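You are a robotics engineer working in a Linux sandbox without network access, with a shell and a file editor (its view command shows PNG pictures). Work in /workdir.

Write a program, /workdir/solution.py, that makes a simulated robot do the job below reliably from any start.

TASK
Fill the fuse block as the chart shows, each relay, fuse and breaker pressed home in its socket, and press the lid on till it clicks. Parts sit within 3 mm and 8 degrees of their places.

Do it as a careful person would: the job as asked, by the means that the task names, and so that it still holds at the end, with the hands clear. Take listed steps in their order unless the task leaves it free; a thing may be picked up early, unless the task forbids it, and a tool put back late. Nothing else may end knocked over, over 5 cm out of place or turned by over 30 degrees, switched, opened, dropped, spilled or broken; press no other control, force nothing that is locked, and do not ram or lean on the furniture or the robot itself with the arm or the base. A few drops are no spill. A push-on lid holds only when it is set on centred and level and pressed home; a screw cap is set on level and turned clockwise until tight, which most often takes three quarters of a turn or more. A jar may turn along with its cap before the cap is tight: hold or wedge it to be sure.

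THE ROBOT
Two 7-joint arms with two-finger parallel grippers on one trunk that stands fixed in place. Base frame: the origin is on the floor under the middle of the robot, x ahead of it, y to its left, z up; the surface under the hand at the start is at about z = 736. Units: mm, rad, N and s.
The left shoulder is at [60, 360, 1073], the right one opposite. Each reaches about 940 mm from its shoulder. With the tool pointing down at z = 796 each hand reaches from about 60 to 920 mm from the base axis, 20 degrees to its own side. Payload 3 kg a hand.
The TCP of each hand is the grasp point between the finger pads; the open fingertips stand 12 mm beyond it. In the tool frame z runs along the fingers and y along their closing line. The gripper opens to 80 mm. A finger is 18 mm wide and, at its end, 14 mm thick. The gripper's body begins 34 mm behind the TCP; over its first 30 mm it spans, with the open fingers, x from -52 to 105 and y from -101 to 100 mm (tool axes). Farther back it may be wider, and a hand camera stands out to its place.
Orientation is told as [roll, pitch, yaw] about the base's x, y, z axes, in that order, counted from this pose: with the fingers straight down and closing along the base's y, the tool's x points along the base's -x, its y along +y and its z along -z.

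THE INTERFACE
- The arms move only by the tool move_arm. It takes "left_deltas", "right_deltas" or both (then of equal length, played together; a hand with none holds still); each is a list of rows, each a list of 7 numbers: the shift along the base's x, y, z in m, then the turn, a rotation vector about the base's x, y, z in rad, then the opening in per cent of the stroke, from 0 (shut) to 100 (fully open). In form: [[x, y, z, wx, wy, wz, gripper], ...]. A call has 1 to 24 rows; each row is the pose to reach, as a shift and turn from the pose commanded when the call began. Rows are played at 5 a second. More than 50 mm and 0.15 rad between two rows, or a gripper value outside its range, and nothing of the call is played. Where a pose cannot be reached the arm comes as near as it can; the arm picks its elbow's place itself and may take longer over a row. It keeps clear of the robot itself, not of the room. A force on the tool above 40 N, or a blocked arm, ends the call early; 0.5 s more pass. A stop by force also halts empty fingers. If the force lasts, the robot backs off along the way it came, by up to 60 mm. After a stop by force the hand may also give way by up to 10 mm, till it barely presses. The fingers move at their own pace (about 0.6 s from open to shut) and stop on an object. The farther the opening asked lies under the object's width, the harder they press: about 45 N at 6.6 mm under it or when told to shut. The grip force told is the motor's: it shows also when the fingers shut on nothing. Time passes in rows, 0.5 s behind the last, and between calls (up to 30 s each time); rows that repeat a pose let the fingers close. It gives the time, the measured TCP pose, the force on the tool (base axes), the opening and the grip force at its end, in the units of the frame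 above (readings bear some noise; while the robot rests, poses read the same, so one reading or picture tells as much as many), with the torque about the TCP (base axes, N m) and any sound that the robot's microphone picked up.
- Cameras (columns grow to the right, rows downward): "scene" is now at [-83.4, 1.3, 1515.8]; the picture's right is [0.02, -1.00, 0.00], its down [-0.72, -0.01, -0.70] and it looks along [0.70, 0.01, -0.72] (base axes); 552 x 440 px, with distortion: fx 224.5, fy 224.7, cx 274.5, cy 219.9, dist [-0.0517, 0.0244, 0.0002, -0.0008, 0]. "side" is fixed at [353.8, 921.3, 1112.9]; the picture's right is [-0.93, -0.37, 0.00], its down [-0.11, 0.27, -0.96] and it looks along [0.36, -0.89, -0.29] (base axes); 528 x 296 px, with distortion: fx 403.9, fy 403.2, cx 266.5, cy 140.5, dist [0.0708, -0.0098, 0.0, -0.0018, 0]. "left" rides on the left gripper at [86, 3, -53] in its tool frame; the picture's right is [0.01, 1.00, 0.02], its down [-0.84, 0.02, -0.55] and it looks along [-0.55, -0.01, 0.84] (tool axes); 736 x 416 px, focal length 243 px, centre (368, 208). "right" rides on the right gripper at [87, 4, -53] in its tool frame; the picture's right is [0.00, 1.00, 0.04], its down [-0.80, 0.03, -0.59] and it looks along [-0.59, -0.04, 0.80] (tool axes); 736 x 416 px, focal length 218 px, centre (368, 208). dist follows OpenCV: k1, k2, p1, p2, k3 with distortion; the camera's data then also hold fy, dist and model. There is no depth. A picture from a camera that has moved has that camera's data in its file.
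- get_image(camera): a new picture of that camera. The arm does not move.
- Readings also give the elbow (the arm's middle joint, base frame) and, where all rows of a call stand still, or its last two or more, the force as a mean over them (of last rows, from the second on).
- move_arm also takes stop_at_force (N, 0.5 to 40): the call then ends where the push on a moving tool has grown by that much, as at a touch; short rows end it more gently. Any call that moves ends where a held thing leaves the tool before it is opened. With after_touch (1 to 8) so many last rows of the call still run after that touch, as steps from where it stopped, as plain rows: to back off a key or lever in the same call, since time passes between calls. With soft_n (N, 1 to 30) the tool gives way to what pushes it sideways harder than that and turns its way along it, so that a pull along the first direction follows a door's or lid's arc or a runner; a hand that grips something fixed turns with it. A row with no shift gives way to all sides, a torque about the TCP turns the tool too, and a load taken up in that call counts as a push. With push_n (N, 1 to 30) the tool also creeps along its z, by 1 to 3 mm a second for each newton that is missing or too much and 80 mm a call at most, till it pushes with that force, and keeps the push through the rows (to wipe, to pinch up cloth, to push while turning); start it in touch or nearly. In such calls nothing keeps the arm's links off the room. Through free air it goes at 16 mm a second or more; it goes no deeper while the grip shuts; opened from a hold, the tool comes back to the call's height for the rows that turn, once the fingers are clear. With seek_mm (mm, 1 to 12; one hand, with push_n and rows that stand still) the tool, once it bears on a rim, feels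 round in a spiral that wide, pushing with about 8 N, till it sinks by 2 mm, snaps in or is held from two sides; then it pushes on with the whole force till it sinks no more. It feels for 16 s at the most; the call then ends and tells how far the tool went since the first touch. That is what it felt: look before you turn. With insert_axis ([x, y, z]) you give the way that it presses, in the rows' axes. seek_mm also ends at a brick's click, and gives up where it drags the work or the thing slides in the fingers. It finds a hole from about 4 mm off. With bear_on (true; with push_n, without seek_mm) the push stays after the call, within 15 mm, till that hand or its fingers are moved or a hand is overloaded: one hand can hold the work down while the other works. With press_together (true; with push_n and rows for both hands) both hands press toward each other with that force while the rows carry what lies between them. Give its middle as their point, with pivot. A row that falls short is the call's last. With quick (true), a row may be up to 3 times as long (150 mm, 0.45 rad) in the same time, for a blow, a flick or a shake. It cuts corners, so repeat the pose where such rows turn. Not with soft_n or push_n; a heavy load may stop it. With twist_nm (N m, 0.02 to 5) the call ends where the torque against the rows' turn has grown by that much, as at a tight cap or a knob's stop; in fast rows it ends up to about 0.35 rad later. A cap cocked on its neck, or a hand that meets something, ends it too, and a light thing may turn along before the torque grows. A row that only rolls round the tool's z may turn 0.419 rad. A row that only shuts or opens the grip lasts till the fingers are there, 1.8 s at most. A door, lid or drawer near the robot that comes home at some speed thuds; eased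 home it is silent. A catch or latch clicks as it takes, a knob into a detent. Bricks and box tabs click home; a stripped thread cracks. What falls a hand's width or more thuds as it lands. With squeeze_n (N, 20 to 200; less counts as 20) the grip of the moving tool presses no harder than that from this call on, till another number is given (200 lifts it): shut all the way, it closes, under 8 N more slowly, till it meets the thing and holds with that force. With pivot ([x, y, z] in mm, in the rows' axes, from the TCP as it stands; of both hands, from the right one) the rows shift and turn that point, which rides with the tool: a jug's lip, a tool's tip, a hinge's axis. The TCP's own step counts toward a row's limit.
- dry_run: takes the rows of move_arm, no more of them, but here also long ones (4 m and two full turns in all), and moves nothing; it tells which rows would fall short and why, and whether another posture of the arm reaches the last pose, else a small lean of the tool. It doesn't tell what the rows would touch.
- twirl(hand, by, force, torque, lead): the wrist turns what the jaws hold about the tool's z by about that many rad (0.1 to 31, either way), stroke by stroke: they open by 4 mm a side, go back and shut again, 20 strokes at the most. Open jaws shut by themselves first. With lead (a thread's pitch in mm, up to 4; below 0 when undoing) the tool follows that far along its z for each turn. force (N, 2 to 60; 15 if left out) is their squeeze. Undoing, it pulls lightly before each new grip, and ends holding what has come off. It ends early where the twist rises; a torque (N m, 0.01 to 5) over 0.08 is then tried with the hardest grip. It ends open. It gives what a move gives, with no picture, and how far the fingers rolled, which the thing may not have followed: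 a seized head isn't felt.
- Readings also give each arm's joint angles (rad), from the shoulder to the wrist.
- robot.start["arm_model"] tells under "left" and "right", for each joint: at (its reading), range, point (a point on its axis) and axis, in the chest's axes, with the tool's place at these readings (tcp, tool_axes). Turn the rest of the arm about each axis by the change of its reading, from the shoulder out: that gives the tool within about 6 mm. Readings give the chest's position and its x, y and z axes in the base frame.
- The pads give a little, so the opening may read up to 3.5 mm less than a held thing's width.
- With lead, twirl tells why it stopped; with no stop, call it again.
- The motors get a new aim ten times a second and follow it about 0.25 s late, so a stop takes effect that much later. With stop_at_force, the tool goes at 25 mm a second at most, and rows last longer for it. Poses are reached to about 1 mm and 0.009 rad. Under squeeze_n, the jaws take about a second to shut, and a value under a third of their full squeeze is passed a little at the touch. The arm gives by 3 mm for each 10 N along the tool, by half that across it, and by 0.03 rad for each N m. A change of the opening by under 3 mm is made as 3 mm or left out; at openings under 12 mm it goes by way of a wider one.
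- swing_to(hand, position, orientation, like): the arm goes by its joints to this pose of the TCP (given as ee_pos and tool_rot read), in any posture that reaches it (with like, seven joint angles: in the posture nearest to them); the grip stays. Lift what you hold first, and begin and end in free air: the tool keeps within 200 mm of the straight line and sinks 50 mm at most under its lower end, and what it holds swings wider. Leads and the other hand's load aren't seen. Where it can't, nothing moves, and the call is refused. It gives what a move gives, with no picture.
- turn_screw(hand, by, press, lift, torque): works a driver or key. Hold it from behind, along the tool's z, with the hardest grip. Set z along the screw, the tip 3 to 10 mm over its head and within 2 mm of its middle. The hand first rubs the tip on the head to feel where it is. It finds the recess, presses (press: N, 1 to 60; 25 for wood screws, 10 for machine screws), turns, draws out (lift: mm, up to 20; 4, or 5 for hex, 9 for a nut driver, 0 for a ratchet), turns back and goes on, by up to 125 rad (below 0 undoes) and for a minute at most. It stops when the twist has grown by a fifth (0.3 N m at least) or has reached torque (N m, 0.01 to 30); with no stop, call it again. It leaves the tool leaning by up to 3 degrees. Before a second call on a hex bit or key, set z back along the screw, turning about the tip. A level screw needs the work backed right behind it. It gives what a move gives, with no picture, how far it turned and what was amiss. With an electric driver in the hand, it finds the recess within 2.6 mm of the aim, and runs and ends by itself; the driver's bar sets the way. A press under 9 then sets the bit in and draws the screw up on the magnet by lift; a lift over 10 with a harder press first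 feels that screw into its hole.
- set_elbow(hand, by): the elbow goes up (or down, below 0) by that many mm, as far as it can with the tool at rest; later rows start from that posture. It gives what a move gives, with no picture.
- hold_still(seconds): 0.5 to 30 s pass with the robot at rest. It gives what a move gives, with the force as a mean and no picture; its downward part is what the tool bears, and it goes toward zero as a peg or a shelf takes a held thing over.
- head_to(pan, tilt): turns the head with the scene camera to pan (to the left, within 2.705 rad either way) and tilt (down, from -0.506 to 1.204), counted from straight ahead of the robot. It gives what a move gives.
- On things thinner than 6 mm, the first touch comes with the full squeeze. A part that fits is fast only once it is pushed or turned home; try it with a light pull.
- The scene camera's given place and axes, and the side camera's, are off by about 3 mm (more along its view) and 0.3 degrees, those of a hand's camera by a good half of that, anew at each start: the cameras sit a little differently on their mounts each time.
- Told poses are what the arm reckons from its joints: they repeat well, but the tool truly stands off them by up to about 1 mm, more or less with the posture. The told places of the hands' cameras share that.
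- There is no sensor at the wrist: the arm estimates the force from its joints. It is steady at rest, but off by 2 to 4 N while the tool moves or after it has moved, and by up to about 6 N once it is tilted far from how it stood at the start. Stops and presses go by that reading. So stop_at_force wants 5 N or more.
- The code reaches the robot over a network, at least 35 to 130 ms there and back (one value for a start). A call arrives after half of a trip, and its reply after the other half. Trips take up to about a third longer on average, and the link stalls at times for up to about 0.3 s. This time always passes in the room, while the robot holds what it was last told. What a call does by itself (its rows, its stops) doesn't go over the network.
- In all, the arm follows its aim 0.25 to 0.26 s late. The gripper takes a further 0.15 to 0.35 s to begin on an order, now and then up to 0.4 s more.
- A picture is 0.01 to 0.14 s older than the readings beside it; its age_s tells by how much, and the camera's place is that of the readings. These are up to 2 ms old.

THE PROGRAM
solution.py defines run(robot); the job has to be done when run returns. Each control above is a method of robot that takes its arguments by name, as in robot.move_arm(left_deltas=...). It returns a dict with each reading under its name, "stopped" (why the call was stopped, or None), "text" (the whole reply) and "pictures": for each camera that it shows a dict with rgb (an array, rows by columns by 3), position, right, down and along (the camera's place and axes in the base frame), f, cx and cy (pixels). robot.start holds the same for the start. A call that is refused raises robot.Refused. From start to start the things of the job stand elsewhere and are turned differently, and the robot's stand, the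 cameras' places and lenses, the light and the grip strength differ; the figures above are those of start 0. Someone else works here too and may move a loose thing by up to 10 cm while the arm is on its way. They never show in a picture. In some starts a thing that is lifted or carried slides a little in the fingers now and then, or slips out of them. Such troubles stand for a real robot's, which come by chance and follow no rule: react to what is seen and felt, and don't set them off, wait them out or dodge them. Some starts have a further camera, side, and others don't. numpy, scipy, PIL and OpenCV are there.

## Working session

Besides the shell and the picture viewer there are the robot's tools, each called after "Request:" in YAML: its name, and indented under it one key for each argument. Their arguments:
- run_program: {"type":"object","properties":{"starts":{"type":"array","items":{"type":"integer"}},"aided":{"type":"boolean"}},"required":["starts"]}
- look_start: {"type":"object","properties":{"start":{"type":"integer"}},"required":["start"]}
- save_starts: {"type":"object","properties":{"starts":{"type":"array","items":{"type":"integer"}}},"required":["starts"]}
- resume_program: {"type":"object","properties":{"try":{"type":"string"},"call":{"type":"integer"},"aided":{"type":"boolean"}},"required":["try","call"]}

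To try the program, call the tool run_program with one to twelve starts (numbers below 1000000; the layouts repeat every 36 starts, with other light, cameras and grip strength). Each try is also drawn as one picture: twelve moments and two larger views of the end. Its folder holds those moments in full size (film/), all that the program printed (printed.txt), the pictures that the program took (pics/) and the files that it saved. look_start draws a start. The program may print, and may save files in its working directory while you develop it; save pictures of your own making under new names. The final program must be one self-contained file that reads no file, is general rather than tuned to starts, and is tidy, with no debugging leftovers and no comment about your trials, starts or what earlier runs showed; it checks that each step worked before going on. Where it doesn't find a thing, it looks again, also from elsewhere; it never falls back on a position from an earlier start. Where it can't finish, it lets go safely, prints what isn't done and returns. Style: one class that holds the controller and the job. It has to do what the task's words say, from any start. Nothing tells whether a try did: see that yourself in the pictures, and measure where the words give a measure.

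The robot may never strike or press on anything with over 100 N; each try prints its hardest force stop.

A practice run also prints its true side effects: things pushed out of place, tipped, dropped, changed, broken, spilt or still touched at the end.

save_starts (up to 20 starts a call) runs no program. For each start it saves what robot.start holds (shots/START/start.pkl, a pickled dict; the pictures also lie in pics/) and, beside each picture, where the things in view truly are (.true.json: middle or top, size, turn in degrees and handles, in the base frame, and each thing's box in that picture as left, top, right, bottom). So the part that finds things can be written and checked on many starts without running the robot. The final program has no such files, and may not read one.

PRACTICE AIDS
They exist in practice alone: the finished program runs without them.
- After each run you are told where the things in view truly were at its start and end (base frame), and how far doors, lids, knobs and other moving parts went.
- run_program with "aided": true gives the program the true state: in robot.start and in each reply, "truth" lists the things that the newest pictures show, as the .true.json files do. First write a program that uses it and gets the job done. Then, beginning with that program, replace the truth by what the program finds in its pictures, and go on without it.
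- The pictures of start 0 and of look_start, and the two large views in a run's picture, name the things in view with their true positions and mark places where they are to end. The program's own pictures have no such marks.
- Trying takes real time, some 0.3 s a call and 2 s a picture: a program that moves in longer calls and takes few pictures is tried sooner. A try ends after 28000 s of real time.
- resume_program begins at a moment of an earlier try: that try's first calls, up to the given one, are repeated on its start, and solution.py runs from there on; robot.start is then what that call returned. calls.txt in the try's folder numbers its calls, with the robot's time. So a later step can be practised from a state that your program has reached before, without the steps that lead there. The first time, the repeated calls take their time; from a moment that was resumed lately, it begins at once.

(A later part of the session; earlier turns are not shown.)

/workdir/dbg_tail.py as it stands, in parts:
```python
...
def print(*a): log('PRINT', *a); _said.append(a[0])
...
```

Request:
run_program:
  starts: [729,766,803,840,877,914,951]

```text
start 729: the program ran to its end; ended at 1513 s after 752 calls; force stops 0; side effects: none; picture: runs/032_start729/film.png
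truly, at the start (base frame, mm): large relay middle [471.0, 304.0, 755.0], turned -117.0 degrees; large relay middle [753.0, 243.0, 755.0], turned 141.0 degrees; large relay middle [613.0, 240.0, 755.0], turned -87.0 degrees; small relay middle [556.0, 405.0, 749.0], turned -88.0 degrees; small relay middle [516.0, 162.0, 749.0], turned -44.0 degrees; small relay middle [817.0, 170.0, 749.0], turned -45.0 degrees; small relay middle [659.0, 268.0, 749.0], turned -92.0 degrees; red fuse middle [579.0, 179.0, 745.0], turned -29.0 degrees; green fuse middle [805.0, 38.0, 745.0], turned 90.0 degrees; blue fuse middle [594.0, -269.0, 745.0], turned -42.0 degrees; circuit breaker middle [592.0, 3.0, 747.0], turned -29.0 degrees; yellow fuse middle [430.0, 93.0, 745.0], turned 76.0 degrees; orange fuse middle [494.0, -39.0, 745.0], turned -35.0 degrees; green fuse middle [471.0, 27.0, 745.0], turned 47.0 degrees; circuit breaker middle [499.0, 88.0, 747.0], turned 69.0 degrees; fuse block lid middle [854.0, -169.0, 768.0], turned -172.0 degrees
truly, at the end (base frame, mm): large relay middle [637.0, 182.0, 787.0], turned -92.0 degrees; large relay middle [719.0, 180.0, 787.0], turned -92.0 degrees; large relay middle [678.0, 181.0, 788.0], turned -92.0 degrees; small relay middle [633.0, 138.0, 788.0], turned 88.0 degrees; small relay middle [662.0, 137.0, 788.0], turned 88.0 degrees; small relay middle [691.0, 135.0, 788.0], turned 88.0 degrees; small relay middle [720.0, 134.0, 788.0], turned 88.0 degrees; red fuse middle [718.0, 84.0, 785.0], turned 88.0 degrees; green fuse middle [689.0, 85.0, 785.0], turned 88.0 degrees; blue fuse middle [660.0, 86.0, 785.0], turned -92.0 degrees; circuit breaker middle [631.0, 87.0, 788.0], turned 88.0 degrees; yellow fuse middle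 [716.0, 40.0, 785.0], turned 88.0 degrees; orange fuse middle [687.0, 40.0, 785.0], turned 88.0 degrees; green fuse middle [659.0, 42.0, 785.0], turned 88.0 degrees; circuit breaker middle [630.0, 42.0, 788.0], turned 88.0 degrees; fuse block lid middle [675.0, 112.0, 799.0], turned -92.0 degrees
Setback: the fuse slipped out of the right hand.
The block is filled and its lid is on.

start 766: the program ran to its end; ended at 1775 s after 943 calls; force stops 0; side effects: none; picture: runs/032_start766/film.png
truly, at the start (base frame, mm): large relay middle [728.0, 464.0, 750.0], turned -150.0 degrees; large relay middle [503.0, 378.0, 750.0], turned -156.0 degrees; large relay middle [858.0, 304.0, 750.0], turned -74.0 degrees; small relay middle [451.0, 468.0, 743.0], turned 77.0 degrees; small relay middle [440.0, 575.0, 743.0], turned 162.0 degrees; small relay middle [788.0, 144.0, 743.0], turned -73.0 degrees; small relay middle [763.0, 644.0, 743.0], turned 177.0 degrees; red fuse middle [598.0, 47.0, 739.0], turned -4.0 degrees; green fuse middle [873.0, 191.0, 739.0], turned 135.0 degrees; blue fuse middle [520.0, 180.0, 739.0], turned -145.0 degrees; circuit breaker middle [760.0, -108.0, 741.0], turned -69.0 degrees; yellow fuse middle [691.0, 150.0, 743.0], turned -93.0 degrees; orange fuse middle [756.0, 57.0, 739.0], turned -87.0 degrees; green fuse middle [574.0, 191.0, 739.0], turned -154.0 degrees; circuit breaker middle [601.0, 103.0, 741.0], turned 2.0 degrees; fuse block lid middle [891.0, -23.0, 764.0], turned 88.0 degrees
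truly, at the end (base frame, mm): large relay middle [715.0, 367.0, 786.0], turned -79.0 degrees; large relay middle [670.0, 357.0, 786.0], turned -78.0 degrees; large relay middle [626.0, 349.0, 787.0], turned -79.0 degrees; small relay middle [665.0, 306.0, 787.0], turned 101.0 degrees; small relay middle [634.0, 300.0, 788.0], turned 102.0 degrees; small relay middle [727.0, 319.0, 786.0], turned 102.0 degrees; small relay middle [696.0, 312.0, 787.0], turned 102.0 degrees; red fuse middle [738.0, 264.0, 784.0], turned 102.0 degrees; green fuse middle [686.0, 203.0, 784.0], turned 102.0 degrees; blue fuse middle [676.0, 252.0, 783.0], turned 102.0 degrees; circuit breaker middle [654.0, 197.0, 787.0], turned 101.0 degrees; yellow fuse middle [748.0, 216.0, 784.0], turned 102.0 degrees; orange fuse middle [717.0, 209.0, 784.0], turned -78.0 degrees; green fuse middle [707.0, 258.0, 784.0], turned 102.0 degrees; circuit breaker middle [644.0, 245.0, 787.0], turned 102.0 degrees; fuse block lid middle [686.0, 283.0, 798.0], turned 102.0 degrees
Setback: the left hand did not get the fuse from the other.
Setback: the fingertips did not get onto the large relay.
The block is filled and its lid is on.

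start 803: the program ran to its end; ended at 1577 s after 795 calls; force stops 0; side effects: none; picture: runs/032_start803/film.png
truly, at the start (base frame, mm): large relay middle [744.0, 60.0, 758.0], turned -160.0 degrees; large relay middle [447.0, 139.0, 758.0], turned 73.0 degrees; large relay middle [640.0, 250.0, 758.0], turned -6.0 degrees; small relay middle [409.0, 352.0, 752.0], turned 34.0 degrees; small relay middle [703.0, 160.0, 752.0], turned 22.0 degrees; small relay middle [571.0, 427.0, 752.0], turned -95.0 degrees; small relay middle [501.0, -105.0, 752.0], turned 82.0 degrees; red fuse middle [752.0, -14.0, 748.0], turned 127.0 degrees; green fuse middle [662.0, -255.0, 748.0], turned 83.0 degrees; blue fuse middle [509.0, -158.0, 748.0], turned 94.0 degrees; circuit breaker middle [496.0, -327.0, 750.0], turned -137.0 degrees; yellow fuse middle [495.0, 54.0, 748.0], turned 72.0 degrees; orange fuse middle [791.0, -108.0, 748.0], turned -177.0 degrees; green fuse middle [655.0, -122.0, 748.0], turned -39.0 degrees; circuit breaker middle [719.0, -123.0, 750.0], turned 108.0 degrees; fuse block lid middle [751.0, -302.0, 773.0], turned -96.0 degrees
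truly, at the end (base frame, mm): large relay middle [649.0, 93.0, 795.0], turned -87.0 degrees; large relay middle [560.0, 89.0, 795.0], turned -87.0 degrees; large relay middle [605.0, 91.0, 795.0], turned -87.0 degrees; small relay middle [591.0, 42.0, 795.0], turned 93.0 degrees; small relay middle [560.0, 40.0, 795.0], turned 93.0 degrees; small relay middle [623.0, 43.0, 796.0], turned 93.0 degrees; red fuse middle [657.0, -10.0, 792.0], turned 93.0 degrees; green fuse middle [625.0, -12.0, 792.0], turned -87.0 degrees; blue fuse middle [594.0, -14.0, 792.0], turned 93.0 degrees; circuit breaker middle [565.0, -64.0, 795.0], turned 93.0 degrees; yellow fuse middle [659.0, -59.0, 791.0], turned 93.0 degrees; orange fuse middle [628.0, -61.0, 792.0], turned 93.0 degrees; green fuse middle [596.0, -62.0, 792.0], turned 93.0 degrees; circuit breaker middle [563.0, -15.0, 795.0], turned 93.0 degrees; fuse block lid middle [608.0, 16.0, 806.0], turned -87.0 degrees
The block is filled and its lid is on.

start 840: the program ran to its end; ended at 1422 s after 736 calls; force stops 0; side effects: none; picture: runs/032_start840/film.png
truly, at the start (base frame, mm): large relay middle [439.0, 116.0, 754.0], turned -47.0 degrees; large relay middle [732.0, 211.0, 754.0], turned -65.0 degrees; large relay middle [395.0, 278.0, 754.0], turned -62.0 degrees; small relay middle [428.0, 218.0, 748.0], turned -5.0 degrees; small relay middle [545.0, 152.0, 748.0], turned -83.0 degrees; small relay middle [469.0, -94.0, 748.0], turned 117.0 degrees; small relay middle [652.0, 265.0, 748.0], turned 20.0 degrees; red fuse middle [775.0, -344.0, 744.0], turned -53.0 degrees; green fuse middle [465.0, -9.0, 744.0], turned -7.0 degrees; blue fuse middle [647.0, -284.0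, 744.0], turned -165.0 degrees; circuit breaker middle [624.0, 199.0, 746.0], turned -163.0 degrees; yellow fuse middle [412.0, -77.0, 744.0], turned -154.0 degrees; orange fuse middle [417.0, 11.0, 744.0], turned -56.0 degrees; green fuse middle [377.0, -278.0, 744.0], turned 117.0 degrees; circuit breaker middle [719.0, 52.0, 746.0], turned 164.0 degrees; fuse block lid middle [743.0, -200.0, 767.0], turned 105.0 degrees
truly, at the end (base frame, mm): large relay middle [597.0, 94.0, 786.0], turned 94.0 degrees; large relay middle [638.0, 97.0, 786.0], turned -86.0 degrees; large relay middle [556.0, 91.0, 786.0], turned -86.0 degrees; small relay middle [557.0, 47.0, 788.0], turned 94.0 degrees; small relay middle [643.0, 53.0, 787.0], turned 94.0 degrees; small relay middle [586.0, 48.0, 787.0], turned 94.0 degrees; small relay middle [615.0, 50.0, 787.0], turned 94.0 degrees; red fuse middle [647.0, 2.0, 784.0], turned 94.0 degrees; green fuse middle [618.0, 0.0, 784.0], turned 94.0 degrees; blue fuse middle [589.0, -2.0, 784.0], turned 94.0 degrees; circuit breaker middle [561.0, -4.0, 787.0], turned 94.0 degrees; yellow fuse middle [650.0, -43.0, 784.0], turned 94.0 degrees; orange fuse middle [621.0, -44.0, 784.0], turned 94.0 degrees; green fuse middle [592.0, -46.0, 784.0], turned 94.0 degrees; circuit breaker middle [564.0, -48.0, 787.0], turned 94.0 degrees; fuse block lid middle [602.0, 25.0, 798.0], turned 94.0 degrees
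Setback: the left hand did not get hold of the breaker.
The block is filled and its lid is on.

start 877: the program ran to its end; ended at 1549 s after 799 calls; force stops 0; side effects: none; picture: runs/032_start877/film.png
truly, at the start (base frame, mm): large relay middle [824.0, 144.0, 749.0], turned 144.0 degrees; large relay middle [709.0, 365.0, 749.0], turned -19.0 degrees; large relay middle [734.0, 82.0, 749.0], turned -174.0 degrees; small relay middle [800.0, -24.0, 742.0], turned -32.0 degrees; small relay middle [527.0, 192.0, 742.0], turned 167.0 degrees; small relay middle [804.0, 281.0, 742.0], turned -117.0 degrees; small relay middle [809.0, 79.0, 742.0], turned 163.0 degrees; red fuse middle [842.0, -159.0, 738.0], turned -20.0 degrees; green fuse middle [466.0, -137.0, 738.0], turned 80.0 degrees; blue fuse middle [520.0, -419.0, 738.0], turned -94.0 degrees; circuit breaker middle [864.0, -23.0, 740.0], turned 24.0 degrees; yellow fuse middle [478.0, -49.0, 738.0], turned 174.0 degrees; orange fuse middle [490.0, -227.0, 738.0], turned -109.0 degrees; green fuse middle [563.0, 48.0, 738.0], turned 120.0 degrees; circuit breaker middle [676.0, -380.0, 740.0], turned 68.0 degrees; fuse block lid middle [848.0, -445.0, 763.0], turned -145.0 degrees
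truly, at the end (base frame, mm): large relay middle [703.0, 18.0, 786.0], turned 82.0 degrees; large relay middle [658.0, 24.0, 785.0], turned 82.0 degrees; large relay middle [749.0, 12.0, 785.0], turned 82.0 degrees; small relay middle [744.0, -38.0, 786.0], turned 82.0 degrees; small relay middle [712.0, -34.0, 786.0], turned 82.0 degrees; small relay middle [680.0, -29.0, 786.0], turned 82.0 degrees; small relay middle [648.0, -25.0, 786.0], turned 82.0 degrees; red fuse middle [737.0, -94.0, 783.0], turned 82.0 degrees; green fuse middle [666.0, -135.0, 783.0], turned 82.0 degrees; blue fuse middle [673.0, -85.0, 783.0], turned 82.0 degrees; circuit breaker middle [634.0, -130.0, 786.0], turned 82.0 degrees; yellow fuse middle [730.0, -143.0, 783.0], turned 82.0 degrees; orange fuse middle [698.0, -139.0, 783.0], turned 82.0 degrees; green fuse middle [705.0, -89.0, 783.0], turned 82.0 degrees; circuit breaker middle [641.0, -81.0, 786.0], turned 82.0 degrees; fuse block lid middle [693.0, -58.0, 798.0], turned -98.0 degrees
The block is filled and its lid is on.

start 914: the program ran to its end; ended at 1751 s after 923 calls; force stops 0; side effects: none; picture: runs/032_start914/film.png
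truly, at the start (base frame, mm): large relay middle [816.0, 365.0, 748.0], turned 161.0 degrees; large relay middle [811.0, 299.0, 748.0], turned -176.0 degrees; large relay middle [638.0, 185.0, 749.0], turned 104.0 degrees; small relay middle [457.0, 168.0, 742.0], turned -80.0 degrees; small relay middle [523.0, 270.0, 742.0], turned 107.0 degrees; small relay middle [730.0, 476.0, 742.0], turned 17.0 degrees; small relay middle [512.0, 190.0, 742.0], turned 80.0 degrees; red fuse middle [803.0, -92.0, 738.0], turned -158.0 degrees; green fuse middle [409.0, -5.0, 738.0], turned 115.0 degrees; blue fuse middle [653.0, -382.0, 738.0], turned -130.0 degrees; circuit breaker middle [735.0, -70.0, 739.0], turned 52.0 degrees; yellow fuse middle [478.0, 68.0, 738.0], turned 38.0 degrees; orange fuse middle [543.0, -373.0, 738.0], turned 47.0 degrees; green fuse middle [767.0, 35.0, 738.0], turned 141.0 degrees; circuit breaker middle [514.0, -200.0, 739.0], turned -129.0 degrees; fuse block lid middle [832.0, -312.0, 762.0], turned -10.0 degrees
truly, at the end (base frame, mm): large relay middle [645.0, 124.0, 783.0], turned 90.0 degrees; large relay middle [688.0, 123.0, 783.0], turned -90.0 degrees; large relay middle [601.0, 124.0, 784.0], turned -90.0 degrees; small relay middle [691.0, 76.0, 784.0], turned 90.0 degrees; small relay middle [660.0, 76.0, 783.0], turned 90.0 degrees; small relay middle [599.0, 77.0, 785.0], turned 90.0 degrees; small relay middle [630.0, 76.0, 784.0], turned 90.0 degrees; red fuse middle [691.0, 22.0, 781.0], turned 90.0 degrees; green fuse middle [629.0, -25.0, 781.0], turned 90.0 degrees; blue fuse middle [629.0, 22.0, 781.0], turned 90.0 degrees; circuit breaker middle [598.0, 23.0, 783.0], turned 90.0 degrees; yellow fuse middle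 [690.0, -25.0, 780.0], turned 90.0 degrees; orange fuse middle [660.0, -25.0, 781.0], turned -90.0 degrees; green fuse middle [660.0, 22.0, 781.0], turned 90.0 degrees; circuit breaker middle [598.0, -25.0, 783.0], turned 90.0 degrees; fuse block lid middle [644.0, 50.0, 795.0], turned 90.0 degrees
Setback: the breaker slipped out of the right hand.
Setback: the small relay did not snap in.
Setback: the small relay does not go in.
Setback: the right hand did not get hold of the fuse.
Setback: the fuse slipped out of the right hand.
Setback: the small relay slipped out of the left hand.
Setback: the large relay slipped out of the left hand.
The block is filled and its lid is on.

start 951: the program ran to its end; ended at 1588 s after 810 calls; force stops 0; side effects: none; picture: runs/032_start951/film.png
truly, at the start (base frame, mm): large relay middle [382.0, -75.0, 753.0], turned -153.0 degrees; large relay middle [490.0, -39.0, 753.0], turned -108.0 degrees; large relay middle [753.0, -86.0, 753.0], turned -128.0 degrees; small relay middle [675.0, 287.0, 747.0], turned -173.0 degrees; small relay middle [797.0, 84.0, 747.0], turned -25.0 degrees; small relay middle [548.0, 262.0, 747.0], turned 115.0 degrees; small relay middle [477.0, 189.0, 747.0], turned 22.0 degrees; red fuse middle [458.0, -269.0, 743.0], turned -140.0 degrees; green fuse middle [506.0, -497.0, 743.0], turned 53.0 degrees; blue fuse middle [801.0, -179.0, 743.0], turned -157.0 degrees; circuit breaker middle [462.0, -112.0, 745.0], turned -94.0 degrees; yellow fuse middle [518.0, -207.0, 743.0], turned -151.0 degrees; orange fuse middle [807.0, -104.0, 743.0], turned 170.0 degrees; green fuse middle [745.0, -154.0, 743.0], turned -120.0 degrees; circuit breaker middle [441.0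, -175.0, 745.0], turned 3.0 degrees; fuse block lid middle [735.0, -382.0, 767.0], turned -100.0 degrees
truly, at the end (base frame, mm): large relay middle [581.0, -63.0, 787.0], turned -89.0 degrees; large relay middle [624.0, -61.0, 788.0], turned 91.0 degrees; large relay middle [667.0, -60.0, 787.0], turned 91.0 degrees; small relay middle [610.0, -108.0, 788.0], turned 92.0 degrees; small relay middle [672.0, -107.0, 788.0], turned 91.0 degrees; small relay middle [641.0, -108.0, 788.0], turned 92.0 degrees; small relay middle [580.0, -109.0, 789.0], turned 91.0 degrees; red fuse middle [672.0, -160.0, 785.0], turned 91.0 degrees; green fuse middle [642.0, -161.0, 785.0], turned 91.0 degrees; blue fuse middle [612.0, -161.0, 785.0], turned 91.0 degrees; circuit breaker middle [581.0, -162.0, 788.0], turned 91.0 degrees; yellow fuse middle [674.0, -207.0, 786.0], turned 91.0 degrees; orange fuse middle [643.0, -207.0, 785.0], turned 91.0 degrees; green fuse middle [613.0, -208.0, 785.0], turned 91.0 degrees; circuit breaker middle [583.0, -209.0, 788.0], turned 91.0 degrees; fuse block lid middle [626.0, -134.0, 799.0], turned -89.0 degrees
Setback: the fuse slipped out of the right hand.
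Setback: the fuse slipped out of the right hand.
Setback: the breaker slipped out of the left hand.
The block is filled and its lid is on.
```

```bash
cd /workdir; ls runs/032_start914 | head; head -c 600 runs/032_start914/calls.txt; echo; for d in runs/032_*; do echo $d $(grep -ci "snap\|click" $d/calls.txt) $(grep -ci "thud" $d/calls.txt); done
```

```text
calls.txt
film
film.png
pics
printed.txt
solution.py
1 4.8 s swing_to
2 7.1 s swing_to
3 11.4 s swing_to
4 11.5 s get_image
5 12.6 s hold_still
6 12.7 s get_image
7 15.2 s swing_to
8 15.3 s get_image
9 16.4 s hold_still
10 16.4 s get_image
11 20.8 s swing_to
12 20.9 s get_image
13 21.9 s hold_still
14 22.0 s get_image
15 24.2 s swing_to
16 24.3 s get_image
17 25.3 s hold_still
18 25.4 s get_image
19 28.4 s swing_to
20 28.4 s get_image
21 29.5 s hold_still
22 29.6 s get_image
23 31.9 s swing_to
24 36.7 s swing_to
25 36.8 s get_image
26 37.9 s hold_still
27 37.9 s get_image
28 40.3 s swing_to
29 40.4 s get_image
30 41.5 s hold_still
31 41.6 s get_
runs/032_start729 0 0
runs/032_start766 0 0
runs/032_start803 0 0
runs/032_start840 0 0
runs/032_start877 0 0
runs/032_start914 0 0
runs/032_start951 0 0
```

View /workdir/runs/032_start914/film.png

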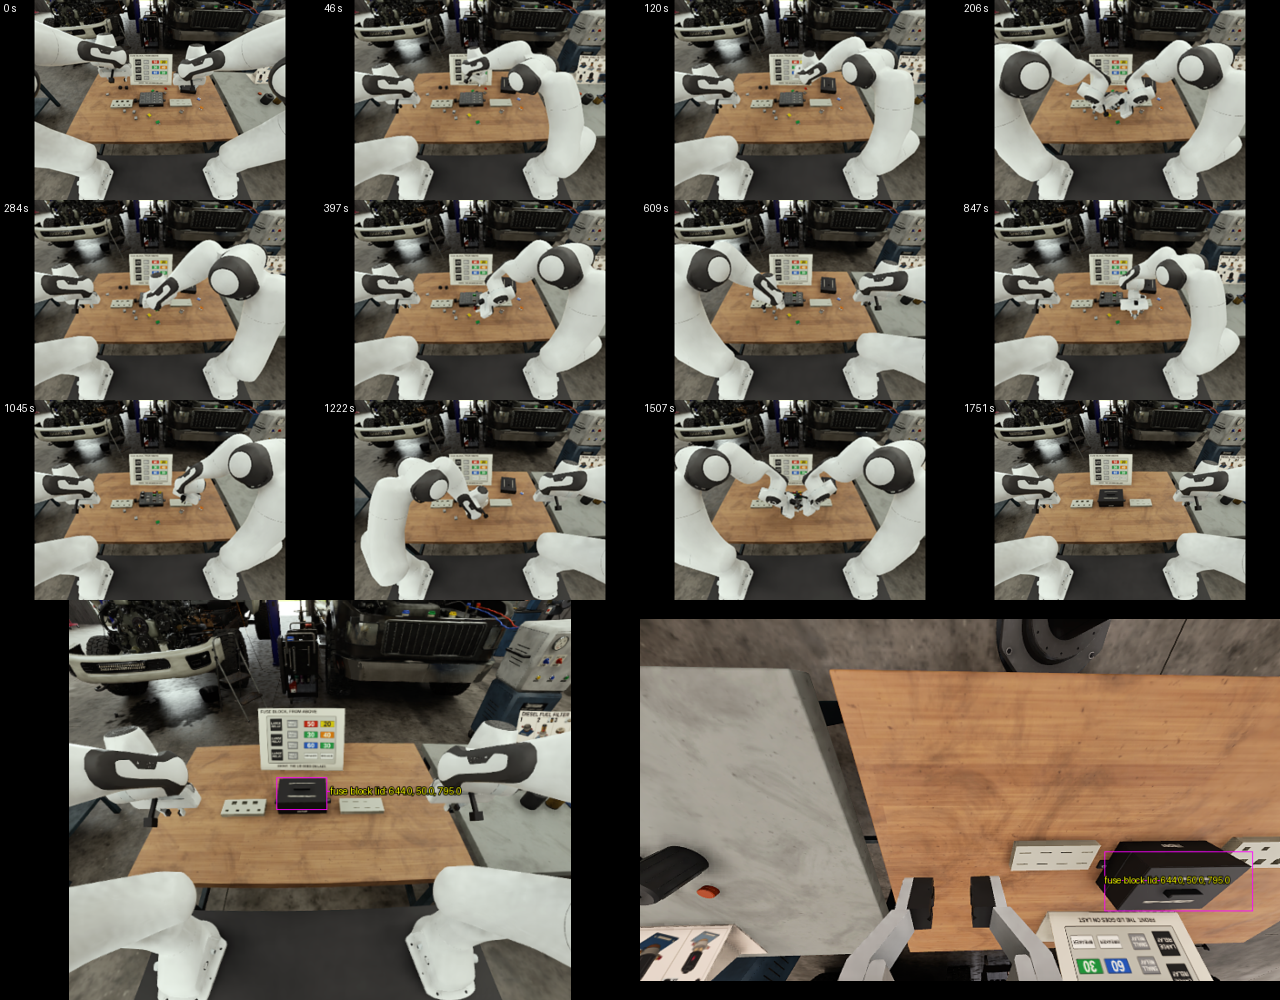

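```bash
cd /workdir && ls runs/032_start914/film | head -30; ls runs/032_start914/pics | wc -l; find runs/032_start914 -name "*true*" | head -3; cat runs/032_start914/printed.txt | tail -3; df -h . | tail -1
```

```text
00_0s.png
01_46s.png
02_120s.png
03_206s.png
04_284s.png
05_397s.png
06_609s.png
07_847s.png
08_1045s.png
09_1222s.png
10_1507s.png
11_1751s.png
212
Setback: the small relay slipped out of the left hand.
Setback: the large relay slipped out of the left hand.
The block is filled and its lid is on.
/dev/vda        252G   30G   52G  37% /
```

```bash
cd /workdir && cat > endchk.py <<'E'
import sys,numpy as np
from scipy.optimize import linear_sum_assignment as L
S=[("L",x,74) for x in (44,0,-44)]+[("S",x,26) for x in (46.5,15.5,-15.5,-46.5)]+[(k,x,y) for y,ks in ((-28,"rgbB"),(-76,"yogB")) for k,x in zip(ks,(46.5,15.5,-15.5,-46.5))]
K="LLLSSSSrgbByogB"; H=dict(L=12.4,S=12.4,B=13.15)
n=np.array([complex(x,y) for _,x,y in S])
for line in sys.stdin:
    v=line.split(); P=np.array(v[1:],float).reshape(-1,3); ks=K if len(P)==16 else K[:3]+K[4:]
    lid=P[-1]; P=P[:-1]; p=P[:,0]+1j*P[:,1]; c=complex(*lid[:2])
    a=(p[:3].mean()-c)/74j
    r,q=L([[abs(p[i]-c-a*n[j])+1e4*(ks[i]!=S[j][0]) for j in range(15)] for i in range(len(p))])
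    a,c2=np.linalg.lstsq(np.c_[n[q],np.ones(len(q))],p,rcond=None)[0]
    z=P[:,2]-abs(a)*np.array([H.get(k,10.75) for k in ks])
    print(v[0],len(p),'parts; worst xy %.1f; z off median %.1f..%.1f; lid xy %.1f, lid over relays %.1f'%(abs(p-a*n[q]-c2).max(),*(np.array([z.min(),z.max()])-np.median(z)),abs(c-c2),lid[2]-P[:3,2].mean()))
E
python endchk.py <<'E'
729 637 182 787 719 180 787 678 181 788 633 138 788 662 137 788 691 135 788 720 134 788 718 84 785 689 85 785 660 86 785 631 87 788 716 40 785 687 40 785 659 42 785 630 42 788 675 112 799
766 715 367 786 670 357 786 626 349 787 665 306 787 634 300 788 727 319 786 696 312 787 738 264 784 686 203 784 676 252 783 654 197 787 748 216 784 717 209 784 707 258 784 644 245 787 686 283 798
803 649 93 795 560 89 795 605 91 795 591 42 795 560 40 795 623 43 796 657 -10 792 625 -12 792 594 -14 792 565 -64 795 659 -59 791 628 -61 792 596 -62 792 563 -15 795 608 16 806
840 597 94 786 638 97 786 556 91 786 557 47 788 643 53 787 586 48 787 615 50 787 647 2 784 618 0 784 589 -2 784 561 -4 787 650 -43 784 621 -44 784 592 -46 784 564 -48 787 602 25 798
877 703 18 786 658 24 785 749 12 785 744 -38 786 712 -34 786 680 -29 786 648 -25 786 737 -94 783 666 -135 783 673 -85 783 634 -130 786 730 -143 783 698 -139 783 705 -89 783 641 -81 786 693 -58 798
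914 645 124 783 688 123 783 601 124 784 691 76 784 660 76 783 599 77 785 630 76 784 691 22 781 629 -25 781 629 22 781 598 23 783 690 -25 780 660 -25 781 660 22 781 598 -25 783 644 50 795
951 581 -63 787 624 -61 788 667 -60 787 610 -108 788 672 -107 788 641 -108 788 580 -109 789 672 -160 785 642 -161 785 612 -161 785 581 -162 788 674 -207 786 643 -207 785 613 -208 785 583 -209 788 626 -134 799
E
cmp solution.py runs/032_start914/solution.py && echo same-file
```

```text
729 15 parts; worst xy 0.7; z off median -0.5..1.0; lid xy 0.6, lid over relays 11.7
766 15 parts; worst xy 0.8; z off median -1.3..2.0; lid xy 0.4, lid over relays 11.7
803 14 parts; worst xy 0.6; z off median -1.6..1.8; lid xy 0.4, lid over relays 11.0
840 15 parts; worst xy 0.7; z off median -0.5..2.0; lid xy 0.3, lid over relays 12.0
877 15 parts; worst xy 0.5; z off median -0.3..1.0; lid xy 0.4, lid over relays 12.7
914 15 parts; worst xy 0.8; z off median -1.0..2.4; lid xy 0.7, lid over relays 11.7
951 15 parts; worst xy 1.0; z off median -0.7..1.7; lid xy 0.5, lid over relays 11.7
same-file
```

Request:
run_program:
  starts: [988,1025,1062,1099,1136,1173,1210]

```text
start 988: the program ran to its end; ended at 2839 s after 1390 calls; force stops 0; side effects: none; picture: runs/033_start988/film.png
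truly, at the start (base frame, mm): large relay middle [425.0, 346.0, 759.0], turned 22.0 degrees; large relay middle [721.0, 349.0, 759.0], turned -163.0 degrees; large relay middle [807.0, 172.0, 759.0], turned 109.0 degrees; small relay middle [386.0, 401.0, 753.0], turned 1.0 degrees; small relay middle [552.0, 513.0, 753.0], turned -69.0 degrees; small relay middle [549.0, 63.0, 753.0], turned -126.0 degrees; small relay middle [578.0, -3.0, 753.0], turned -50.0 degrees; red fuse middle [488.0, 58.0, 749.0], turned -139.0 degrees; green fuse middle [668.0, 241.0, 750.0], turned -79.0 degrees; blue fuse middle [848.0, -32.0, 749.0], turned -3.0 degrees; circuit breaker middle [527.0, 167.0, 750.0], turned -140.0 degrees; yellow fuse middle [862.0, 43.0, 749.0], turned -28.0 degrees; orange fuse middle [781.0, -294.0, 749.0], turned 21.0 degrees; green fuse middle [590.0, -187.0, 749.0], turned -108.0 degrees; circuit breaker middle [826.0, 106.0, 750.0], turned 4.0 degrees; fuse block lid middle [916.0, -184.0, 774.0], turned 8.0 degrees
truly, at the end (base frame, mm): large relay middle [605.0, 169.0, 797.0], turned 101.0 degrees; large relay middle [697.0, 186.0, 797.0], turned -79.0 degrees; large relay middle [651.0, 177.0, 797.0], turned -79.0 degrees; small relay middle [677.0, 131.0, 798.0], turned 101.0 degrees; small relay middle [612.0, 118.0, 798.0], turned -80.0 degrees; small relay middle [709.0, 136.0, 797.0], turned 101.0 degrees; small relay middle [644.0, 124.0, 798.0], turned 101.0 degrees; red fuse middle [720.0, 80.0, 795.0], turned 101.0 degrees; green fuse middle [664.0, 18.0, 794.0], turned 101.0 degrees; blue fuse middle [655.0, 68.0, 795.0], turned 101.0 degrees; circuit breaker middle [622.0, 62.0, 797.0], turned 101.0 degrees; yellow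 fuse middle [729.0, 30.0, 794.0], turned 101.0 degrees; orange fuse middle [696.0, 24.0, 794.0], turned 101.0 degrees; green fuse middle [687.0, 74.0, 794.0], turned 101.0 degrees; circuit breaker middle [632.0, 12.0, 797.0], turned 101.0 degrees; fuse block lid middle [561.0, -69.0, 799.0], turned 22.0 degrees
Setback: the small relay slipped out of the right hand.
Setback: the fuse sits badly in the right hand.
Setback: the large relay slipped out of the left hand.
Setback: the small relay does not go in.
Setback: the small relay slipped out of the left hand.
Setback: the small relay slipped out of the left hand.
Setback: the lid slipped out of the right hand.
Giving up: the lid could not be put on.
Not in place: lid

start 1025: the program ran to its end; ended at 1612 s after 806 calls; force stops 0; side effects: none; picture: runs/033_start1025/film.png
truly, at the start (base frame, mm): large relay middle [755.0, 211.0, 761.0], turned 76.0 degrees; large relay middle [530.0, 74.0, 761.0], turned -57.0 degrees; large relay middle [791.0, 54.0, 761.0], turned 177.0 degrees; small relay middle [504.0, 316.0, 755.0], turned -104.0 degrees; small relay middle [822.0, 114.0, 755.0], turned 22.0 degrees; small relay middle [535.0, 182.0, 755.0], turned 48.0 degrees; small relay middle [837.0, -25.0, 755.0], turned -165.0 degrees; red fuse middle [545.0, 8.0, 751.0], turned 1.0 degrees; green fuse middle [785.0, -23.0, 751.0], turned 73.0 degrees; blue fuse middle [591.0, -146.0, 751.0], turned -47.0 degrees; circuit breaker middle [614.0, -191.0, 753.0], turned 98.0 degrees; yellow fuse middle [818.0, -93.0, 751.0], turned 21.0 degrees; orange fuse middle [587.0, -59.0, 751.0], turned 171.0 degrees; green fuse middle [540.0, -288.0, 751.0], turned 163.0 degrees; circuit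 breaker middle [745.0, -145.0, 753.0], turned 58.0 degrees; fuse block lid middle [847.0, -337.0, 774.0], turned -159.0 degrees
truly, at the end (base frame, mm): large relay middle [720.0, 135.0, 794.0], turned -83.0 degrees; large relay middle [679.0, 130.0, 794.0], turned 97.0 degrees; large relay middle [638.0, 126.0, 794.0], turned -83.0 degrees; small relay middle [641.0, 81.0, 794.0], turned 97.0 degrees; small relay middle [699.0, 88.0, 794.0], turned 97.0 degrees; small relay middle [670.0, 84.0, 794.0], turned 97.0 degrees; small relay middle [728.0, 91.0, 794.0], turned 97.0 degrees; red fuse middle [733.0, 41.0, 791.0], turned 97.0 degrees; blue fuse middle [676.0, 34.0, 791.0], turned 97.0 degrees; circuit breaker middle [647.0, 31.0, 794.0], turned -83.0 degrees; yellow fuse middle [738.0, -3.0, 791.0], turned 97.0 degrees; orange fuse middle [710.0, -7.0, 791.0], turned 97.0 degrees; green fuse middle [681.0, -10.0, 791.0], turned 97.0 degrees; circuit breaker middle [652.0, -14.0, 794.0], turned 97.0 degrees; fuse block lid middle [687.0, 62.0, 805.0], turned -83.0 degrees
Setback: the large relay slipped out of the right hand.
Setback: the breaker slipped out of the right hand.
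The block is filled and its lid is on.

start 1062: the program ran to its end; ended at 1678 s after 848 calls; force stops 0; side effects: none; picture: runs/033_start1062/film.png
truly, at the start (base frame, mm): large relay middle [858.0, 128.0, 753.0], turned -152.0 degrees; large relay middle [811.0, -60.0, 753.0], turned 119.0 degrees; large relay middle [858.0, 15.0, 753.0], turned 172.0 degrees; small relay middle [655.0, 373.0, 746.0], turned 170.0 degrees; small relay middle [812.0, 274.0, 746.0], turned -161.0 degrees; small relay middle [478.0, 66.0, 746.0], turned -135.0 degrees; small relay middle [786.0, 103.0, 746.0], turned -109.0 degrees; red fuse middle [570.0, -403.0, 742.0], turned 6.0 degrees; green fuse middle [394.0, -115.0, 742.0], turned 94.0 degrees; blue fuse middle [749.0, -148.0, 742.0], turned -21.0 degrees; circuit breaker middle [650.0, -280.0, 744.0], turned -5.0 degrees; yellow fuse middle [812.0, -134.0, 742.0], turned 6.0 degrees; orange fuse middle [807.0, -193.0, 742.0], turned -34.0 degrees; green fuse middle [688.0, -217.0, 742.0], turned 4.0 degrees; circuit breaker middle [590.0, -139.0, 744.0], turned 168.0 degrees; fuse block lid middle [770.0, -408.0, 767.0], turned -169.0 degrees
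truly, at the end (base frame, mm): large relay middle [648.0, 59.0, 789.0], turned -101.0 degrees; large relay middle [737.0, 43.0, 790.0], turned -101.0 degrees; large relay middle [692.0, 51.0, 789.0], turned -101.0 degrees; small relay middle [636.0, 12.0, 791.0], turned 79.0 degrees; small relay middle [699.0, 0.0, 790.0], turned 79.0 degrees; small relay middle [667.0, 6.0, 790.0], turned 79.0 degrees; red fuse middle [720.0, -61.0, 787.0], turned 79.0 degrees; green fuse middle [648.0, -98.0, 787.0], turned 79.0 degrees; blue fuse middle [657.0, -49.0, 787.0], turned -101.0 degrees; circuit breaker middle [616.0, -92.0, 790.0], turned 79.0 degrees; yellow fuse middle [711.0, -109.0, 787.0], turned 79.0 degrees; orange fuse middle [679.0, -104.0, 787.0], turned 79.0 degrees; green fuse middle [688.0, -55.0, 787.0], turned 79.0 degrees; circuit breaker middle [626.0, -43.0, 790.0], turned 79.0 degrees; fuse block lid middle [678.0, -24.0, 802.0], turned -101.0 degrees
Setback: the left hand did not get hold of the fuse.
Setback: the fuse slipped out of the left hand.
The block is filled and its lid is on.

start 1099: the program ran to its end; ended at 1556 s after 775 calls; force stops 1, the hardest at 40 N; side effects: none; picture: runs/033_start1099/film.png
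truly, at the start (base frame, mm): large relay middle [342.0, 298.0, 754.0], turned 121.0 degrees; large relay middle [699.0, 338.0, 754.0], turned -157.0 degrees; large relay middle [514.0, 141.0, 754.0], turned 100.0 degrees; small relay middle [491.0, 41.0, 748.0], turned 55.0 degrees; small relay middle [581.0, 149.0, 748.0], turned -140.0 degrees; small relay middle [711.0, 188.0, 748.0], turned 129.0 degrees; small relay middle [470.0, 201.0, 748.0], turned -174.0 degrees; red fuse middle [765.0, 16.0, 745.0], turned 136.0 degrees; green fuse middle [763.0, 96.0, 745.0], turned 122.0 degrees; blue fuse middle [887.0, -253.0, 745.0], turned -174.0 degrees; circuit breaker middle [446.0, -250.0, 746.0], turned -178.0 degrees; yellow fuse middle [832.0, -146.0, 745.0], turned -70.0 degrees; orange fuse middle [461.0, -95.0, 745.0], turned -104.0 degrees; green fuse middle [433.0, 55.0, 745.0], turned 162.0 degrees; circuit breaker middle [510.0, -116.0, 746.0], turned -22.0 degrees; fuse block lid middle [683.0, -343.0, 767.0], turned -90.0 degrees
truly, at the end (base frame, mm): large relay middle [582.0, 94.0, 787.0], turned 89.0 degrees; large relay middle [623.0, 94.0, 787.0], turned 89.0 degrees; large relay middle [664.0, 93.0, 787.0], turned -91.0 degrees; small relay middle [607.0, 50.0, 787.0], turned 89.0 degrees; small relay middle [665.0, 48.0, 787.0], turned 89.0 degrees; small relay middle [636.0, 49.0, 787.0], turned 89.0 degrees; small relay middle [579.0, 50.0, 788.0], turned 89.0 degrees; red fuse middle [664.0, -1.0, 784.0], turned 89.0 degrees; green fuse middle [606.0, -45.0, 784.0], turned 89.0 degrees; blue fuse middle [607.0, -1.0, 784.0], turned 89.0 degrees; circuit breaker middle [578.0, -45.0, 787.0], turned 89.0 degrees; yellow fuse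 middle [664.0, -46.0, 784.0], turned 89.0 degrees; orange fuse middle [635.0, -46.0, 784.0], turned 89.0 degrees; green fuse middle [636.0, -1.0, 784.0], turned 89.0 degrees; circuit breaker middle [578.0, 0.0, 787.0], turned 89.0 degrees; fuse block lid middle [622.0, 25.0, 798.0], turned -91.0 degrees
Setback: the right hand did not get hold of the fuse.
The block is filled and its lid is on.

start 1136: the program ran to its end; ended at 1566 s after 795 calls; force stops 0; side effects: none; picture: runs/033_start1136/film.png
truly, at the start (base frame, mm): large relay middle [487.0, -74.0, 757.0], turned 144.0 degrees; large relay middle [788.0, -35.0, 757.0], turned 139.0 degrees; large relay middle [729.0, 78.0, 757.0], turned -77.0 degrees; small relay middle [457.0, 170.0, 750.0], turned 104.0 degrees; small relay middle [791.0, 102.0, 750.0], turned 161.0 degrees; small relay middle [574.0, 328.0, 750.0], turned 75.0 degrees; small relay middle [467.0, 17.0, 750.0], turned 65.0 degrees; red fuse middle [462.0, -147.0, 747.0], turned 131.0 degrees; green fuse middle [730.0, -243.0, 747.0], turned 153.0 degrees; blue fuse middle [643.0, -383.0, 747.0], turned -64.0 degrees; circuit breaker middle [666.0, -310.0, 748.0], turned -31.0 degrees; yellow fuse middle [456.0, -282.0, 747.0], turned 29.0 degrees; orange fuse middle [382.0, -261.0, 747.0], turned -29.0 degrees; green fuse middle [481.0, -206.0, 747.0], turned -61.0 degrees; circuit breaker middle [548.0, -194.0, 748.0], turned -102.0 degrees; fuse block lid middle [787.0, -419.0, 771.0], turned 0.0 degrees
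truly, at the end (base frame, mm): large relay middle [596.0, -6.0, 792.0], turned -98.0 degrees; large relay middle [639.0, -12.0, 793.0], turned -98.0 degrees; large relay middle [683.0, -18.0, 792.0], turned -98.0 degrees; small relay middle [587.0, -53.0, 793.0], turned 82.0 degrees; small relay middle [617.0, -57.0, 794.0], turned 82.0 degrees; small relay middle [648.0, -62.0, 793.0], turned 82.0 degrees; small relay middle [679.0, -66.0, 793.0], turned 82.0 degrees; red fuse middle [671.0, -120.0, 790.0], turned 82.0 degrees; green fuse middle [640.0, -115.0, 790.0], turned 82.0 degrees; blue fuse middle [610.0, -111.0, 790.0], turned 82.0 degrees; circuit breaker middle [579.0, -106.0, 792.0], turned 82.0 degrees; yellow fuse middle [664.0, -167.0, 790.0], turned -98.0 degrees; orange fuse middle [633.0, -163.0, 790.0], turned 82.0 degrees; green fuse middle [603.0, -158.0, 789.0], turned 82.0 degrees; circuit breaker middle [572.0, -154.0, 792.0], turned 82.0 degrees; fuse block lid middle [629.0, -85.0, 804.0], turned -98.0 degrees
Setback: the fuse slipped out of the left hand.
Setback: the right hand did not get hold of the fuse.
Setback: the small relay slipped out of the right hand.
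Setback: the fuse slipped out of the left hand.
Setback: the lid slipped out of the right hand.
The block is filled and its lid is on.

start 1173: the program ran to its end; ended at 1986 s after 1001 calls; force stops 0; side effects: none; picture: runs/033_start1173/film.png
truly, at the start (base frame, mm): large relay middle [712.0, 364.0, 749.0], turned -26.0 degrees; large relay middle [765.0, 297.0, 749.0], turned 154.0 degrees; large relay middle [800.0, 199.0, 749.0], turned -33.0 degrees; small relay middle [418.0, 262.0, 742.0], turned 27.0 degrees; small relay middle [698.0, 243.0, 742.0], turned 165.0 degrees; small relay middle [537.0, 233.0, 742.0], turned 43.0 degrees; small relay middle [828.0, 9.0, 742.0], turned -111.0 degrees; red fuse middle [527.0, 4.0, 738.0], turned 51.0 degrees; green fuse middle [484.0, 56.0, 738.0], turned 123.0 degrees; blue fuse middle [576.0, -152.0, 738.0], turned -114.0 degrees; circuit breaker middle [480.0, 168.0, 740.0], turned -72.0 degrees; yellow fuse middle [775.0, -3.0, 738.0], turned 87.0 degrees; orange fuse middle [652.0, -266.0, 758.0], turned 9.0 degrees; green fuse middle [446.0, 18.0, 738.0], turned -93.0 degrees; circuit breaker middle [439.0, -204.0, 740.0], turned 174.0 degrees; fuse block lid middle [917.0, -223.0, 764.0], turned -13.0 degrees
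truly, at the end (base frame, mm): large relay middle [614.0, 166.0, 787.0], turned 96.0 degrees; large relay middle [660.0, 171.0, 786.0], turned -84.0 degrees; large relay middle [706.0, 176.0, 786.0], turned -84.0 degrees; small relay middle [649.0, 119.0, 787.0], turned 96.0 degrees; small relay middle [714.0, 126.0, 787.0], turned 96.0 degrees; small relay middle [682.0, 123.0, 788.0], turned 97.0 degrees; small relay middle [617.0, 115.0, 788.0], turned 97.0 degrees; red fuse middle [721.0, 70.0, 784.0], turned 96.0 degrees; green fuse middle [688.0, 66.0, 784.0], turned 96.0 degrees; blue fuse middle [656.0, 62.0, 784.0], turned 96.0 degrees; circuit breaker middle [629.0, 8.0, 787.0], turned 97.0 degrees; yellow fuse middle [727.0, 19.0, 784.0], turned 96.0 degrees; orange fuse middle [652.0, -266.0, 758.0], turned 9.0 degrees; green fuse middle [662.0, 12.0, 783.0], turned 96.0 degrees; circuit breaker middle [623.0, 59.0, 787.0], turned 96.0 degrees; fuse block lid middle [485.0, -300.0, 764.0], turned 90.0 degrees
Setback: the left hand did not get hold of the small relay.
Setback: the left hand did not get hold of the fuse.
Setback: the left hand did not get hold of the fuse.
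Giving up: not every part could be found and fitted.
Not in place: fuse, lid

start 1210: the program ran to its end; ended at 1647 s after 822 calls; force stops 0; side effects: none; picture: runs/033_start1210/film.png
truly, at the start (base frame, mm): large relay middle [674.0, 254.0, 753.0], turned 10.0 degrees; large relay middle [688.0, 386.0, 753.0], turned 73.0 degrees; large relay middle [582.0, -5.0, 753.0], turned -74.0 degrees; small relay middle [746.0, 265.0, 746.0], turned -71.0 degrees; small relay middle [461.0, 397.0, 746.0], turned -77.0 degrees; small relay middle [454.0, 250.0, 746.0], turned -153.0 degrees; small relay middle [542.0, 99.0, 746.0], turned -129.0 degrees; red fuse middle [493.0, 5.0, 742.0], turned -58.0 degrees; green fuse middle [513.0, 178.0, 742.0], turned 8.0 degrees; blue fuse middle [771.0, 103.0, 742.0], turned 111.0 degrees; circuit breaker middle [753.0, -303.0, 743.0], turned -75.0 degrees; yellow fuse middle [575.0, -291.0, 742.0], turned 148.0 degrees; orange fuse middle [840.0, 64.0, 742.0], turned 19.0 degrees; green fuse middle [509.0, -94.0, 742.0], turned 163.0 degrees; circuit breaker middle [805.0, 137.0, 743.0], turned 157.0 degrees; fuse block lid middle [936.0, -159.0, 768.0], turned -147.0 degrees
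truly, at the end (base frame, mm): large relay middle [704.0, 198.0, 790.0], turned -82.0 degrees; large relay middle [611.0, 184.0, 791.0], turned 98.0 degrees; large relay middle [657.0, 191.0, 791.0], turned -82.0 degrees; small relay middle [714.0, 147.0, 791.0], turned 98.0 degrees; small relay middle [649.0, 138.0, 791.0], turned 98.0 degrees; small relay middle [682.0, 142.0, 791.0], turned 98.0 degrees; small relay middle [616.0, 133.0, 791.0], turned 98.0 degrees; red fuse middle [723.0, 89.0, 788.0], turned 98.0 degrees; green fuse middle [664.0, 29.0, 788.0], turned 98.0 degrees; blue fuse middle [657.0, 80.0, 788.0], turned 98.0 degrees; circuit breaker middle [631.0, 24.0, 791.0], turned 98.0 degrees; yellow fuse middle [730.0, 38.0, 788.0], turned 98.0 degrees; orange fuse middle [697.0, 34.0, 788.0], turned 98.0 degrees; green fuse middle [690.0, 84.0, 788.0], turned 98.0 degrees; circuit breaker middle [624.0, 75.0, 791.0], turned 98.0 degrees; fuse block lid middle [669.0, 112.0, 803.0], turned -82.0 degrees
The block is filled and its lid is on.
```

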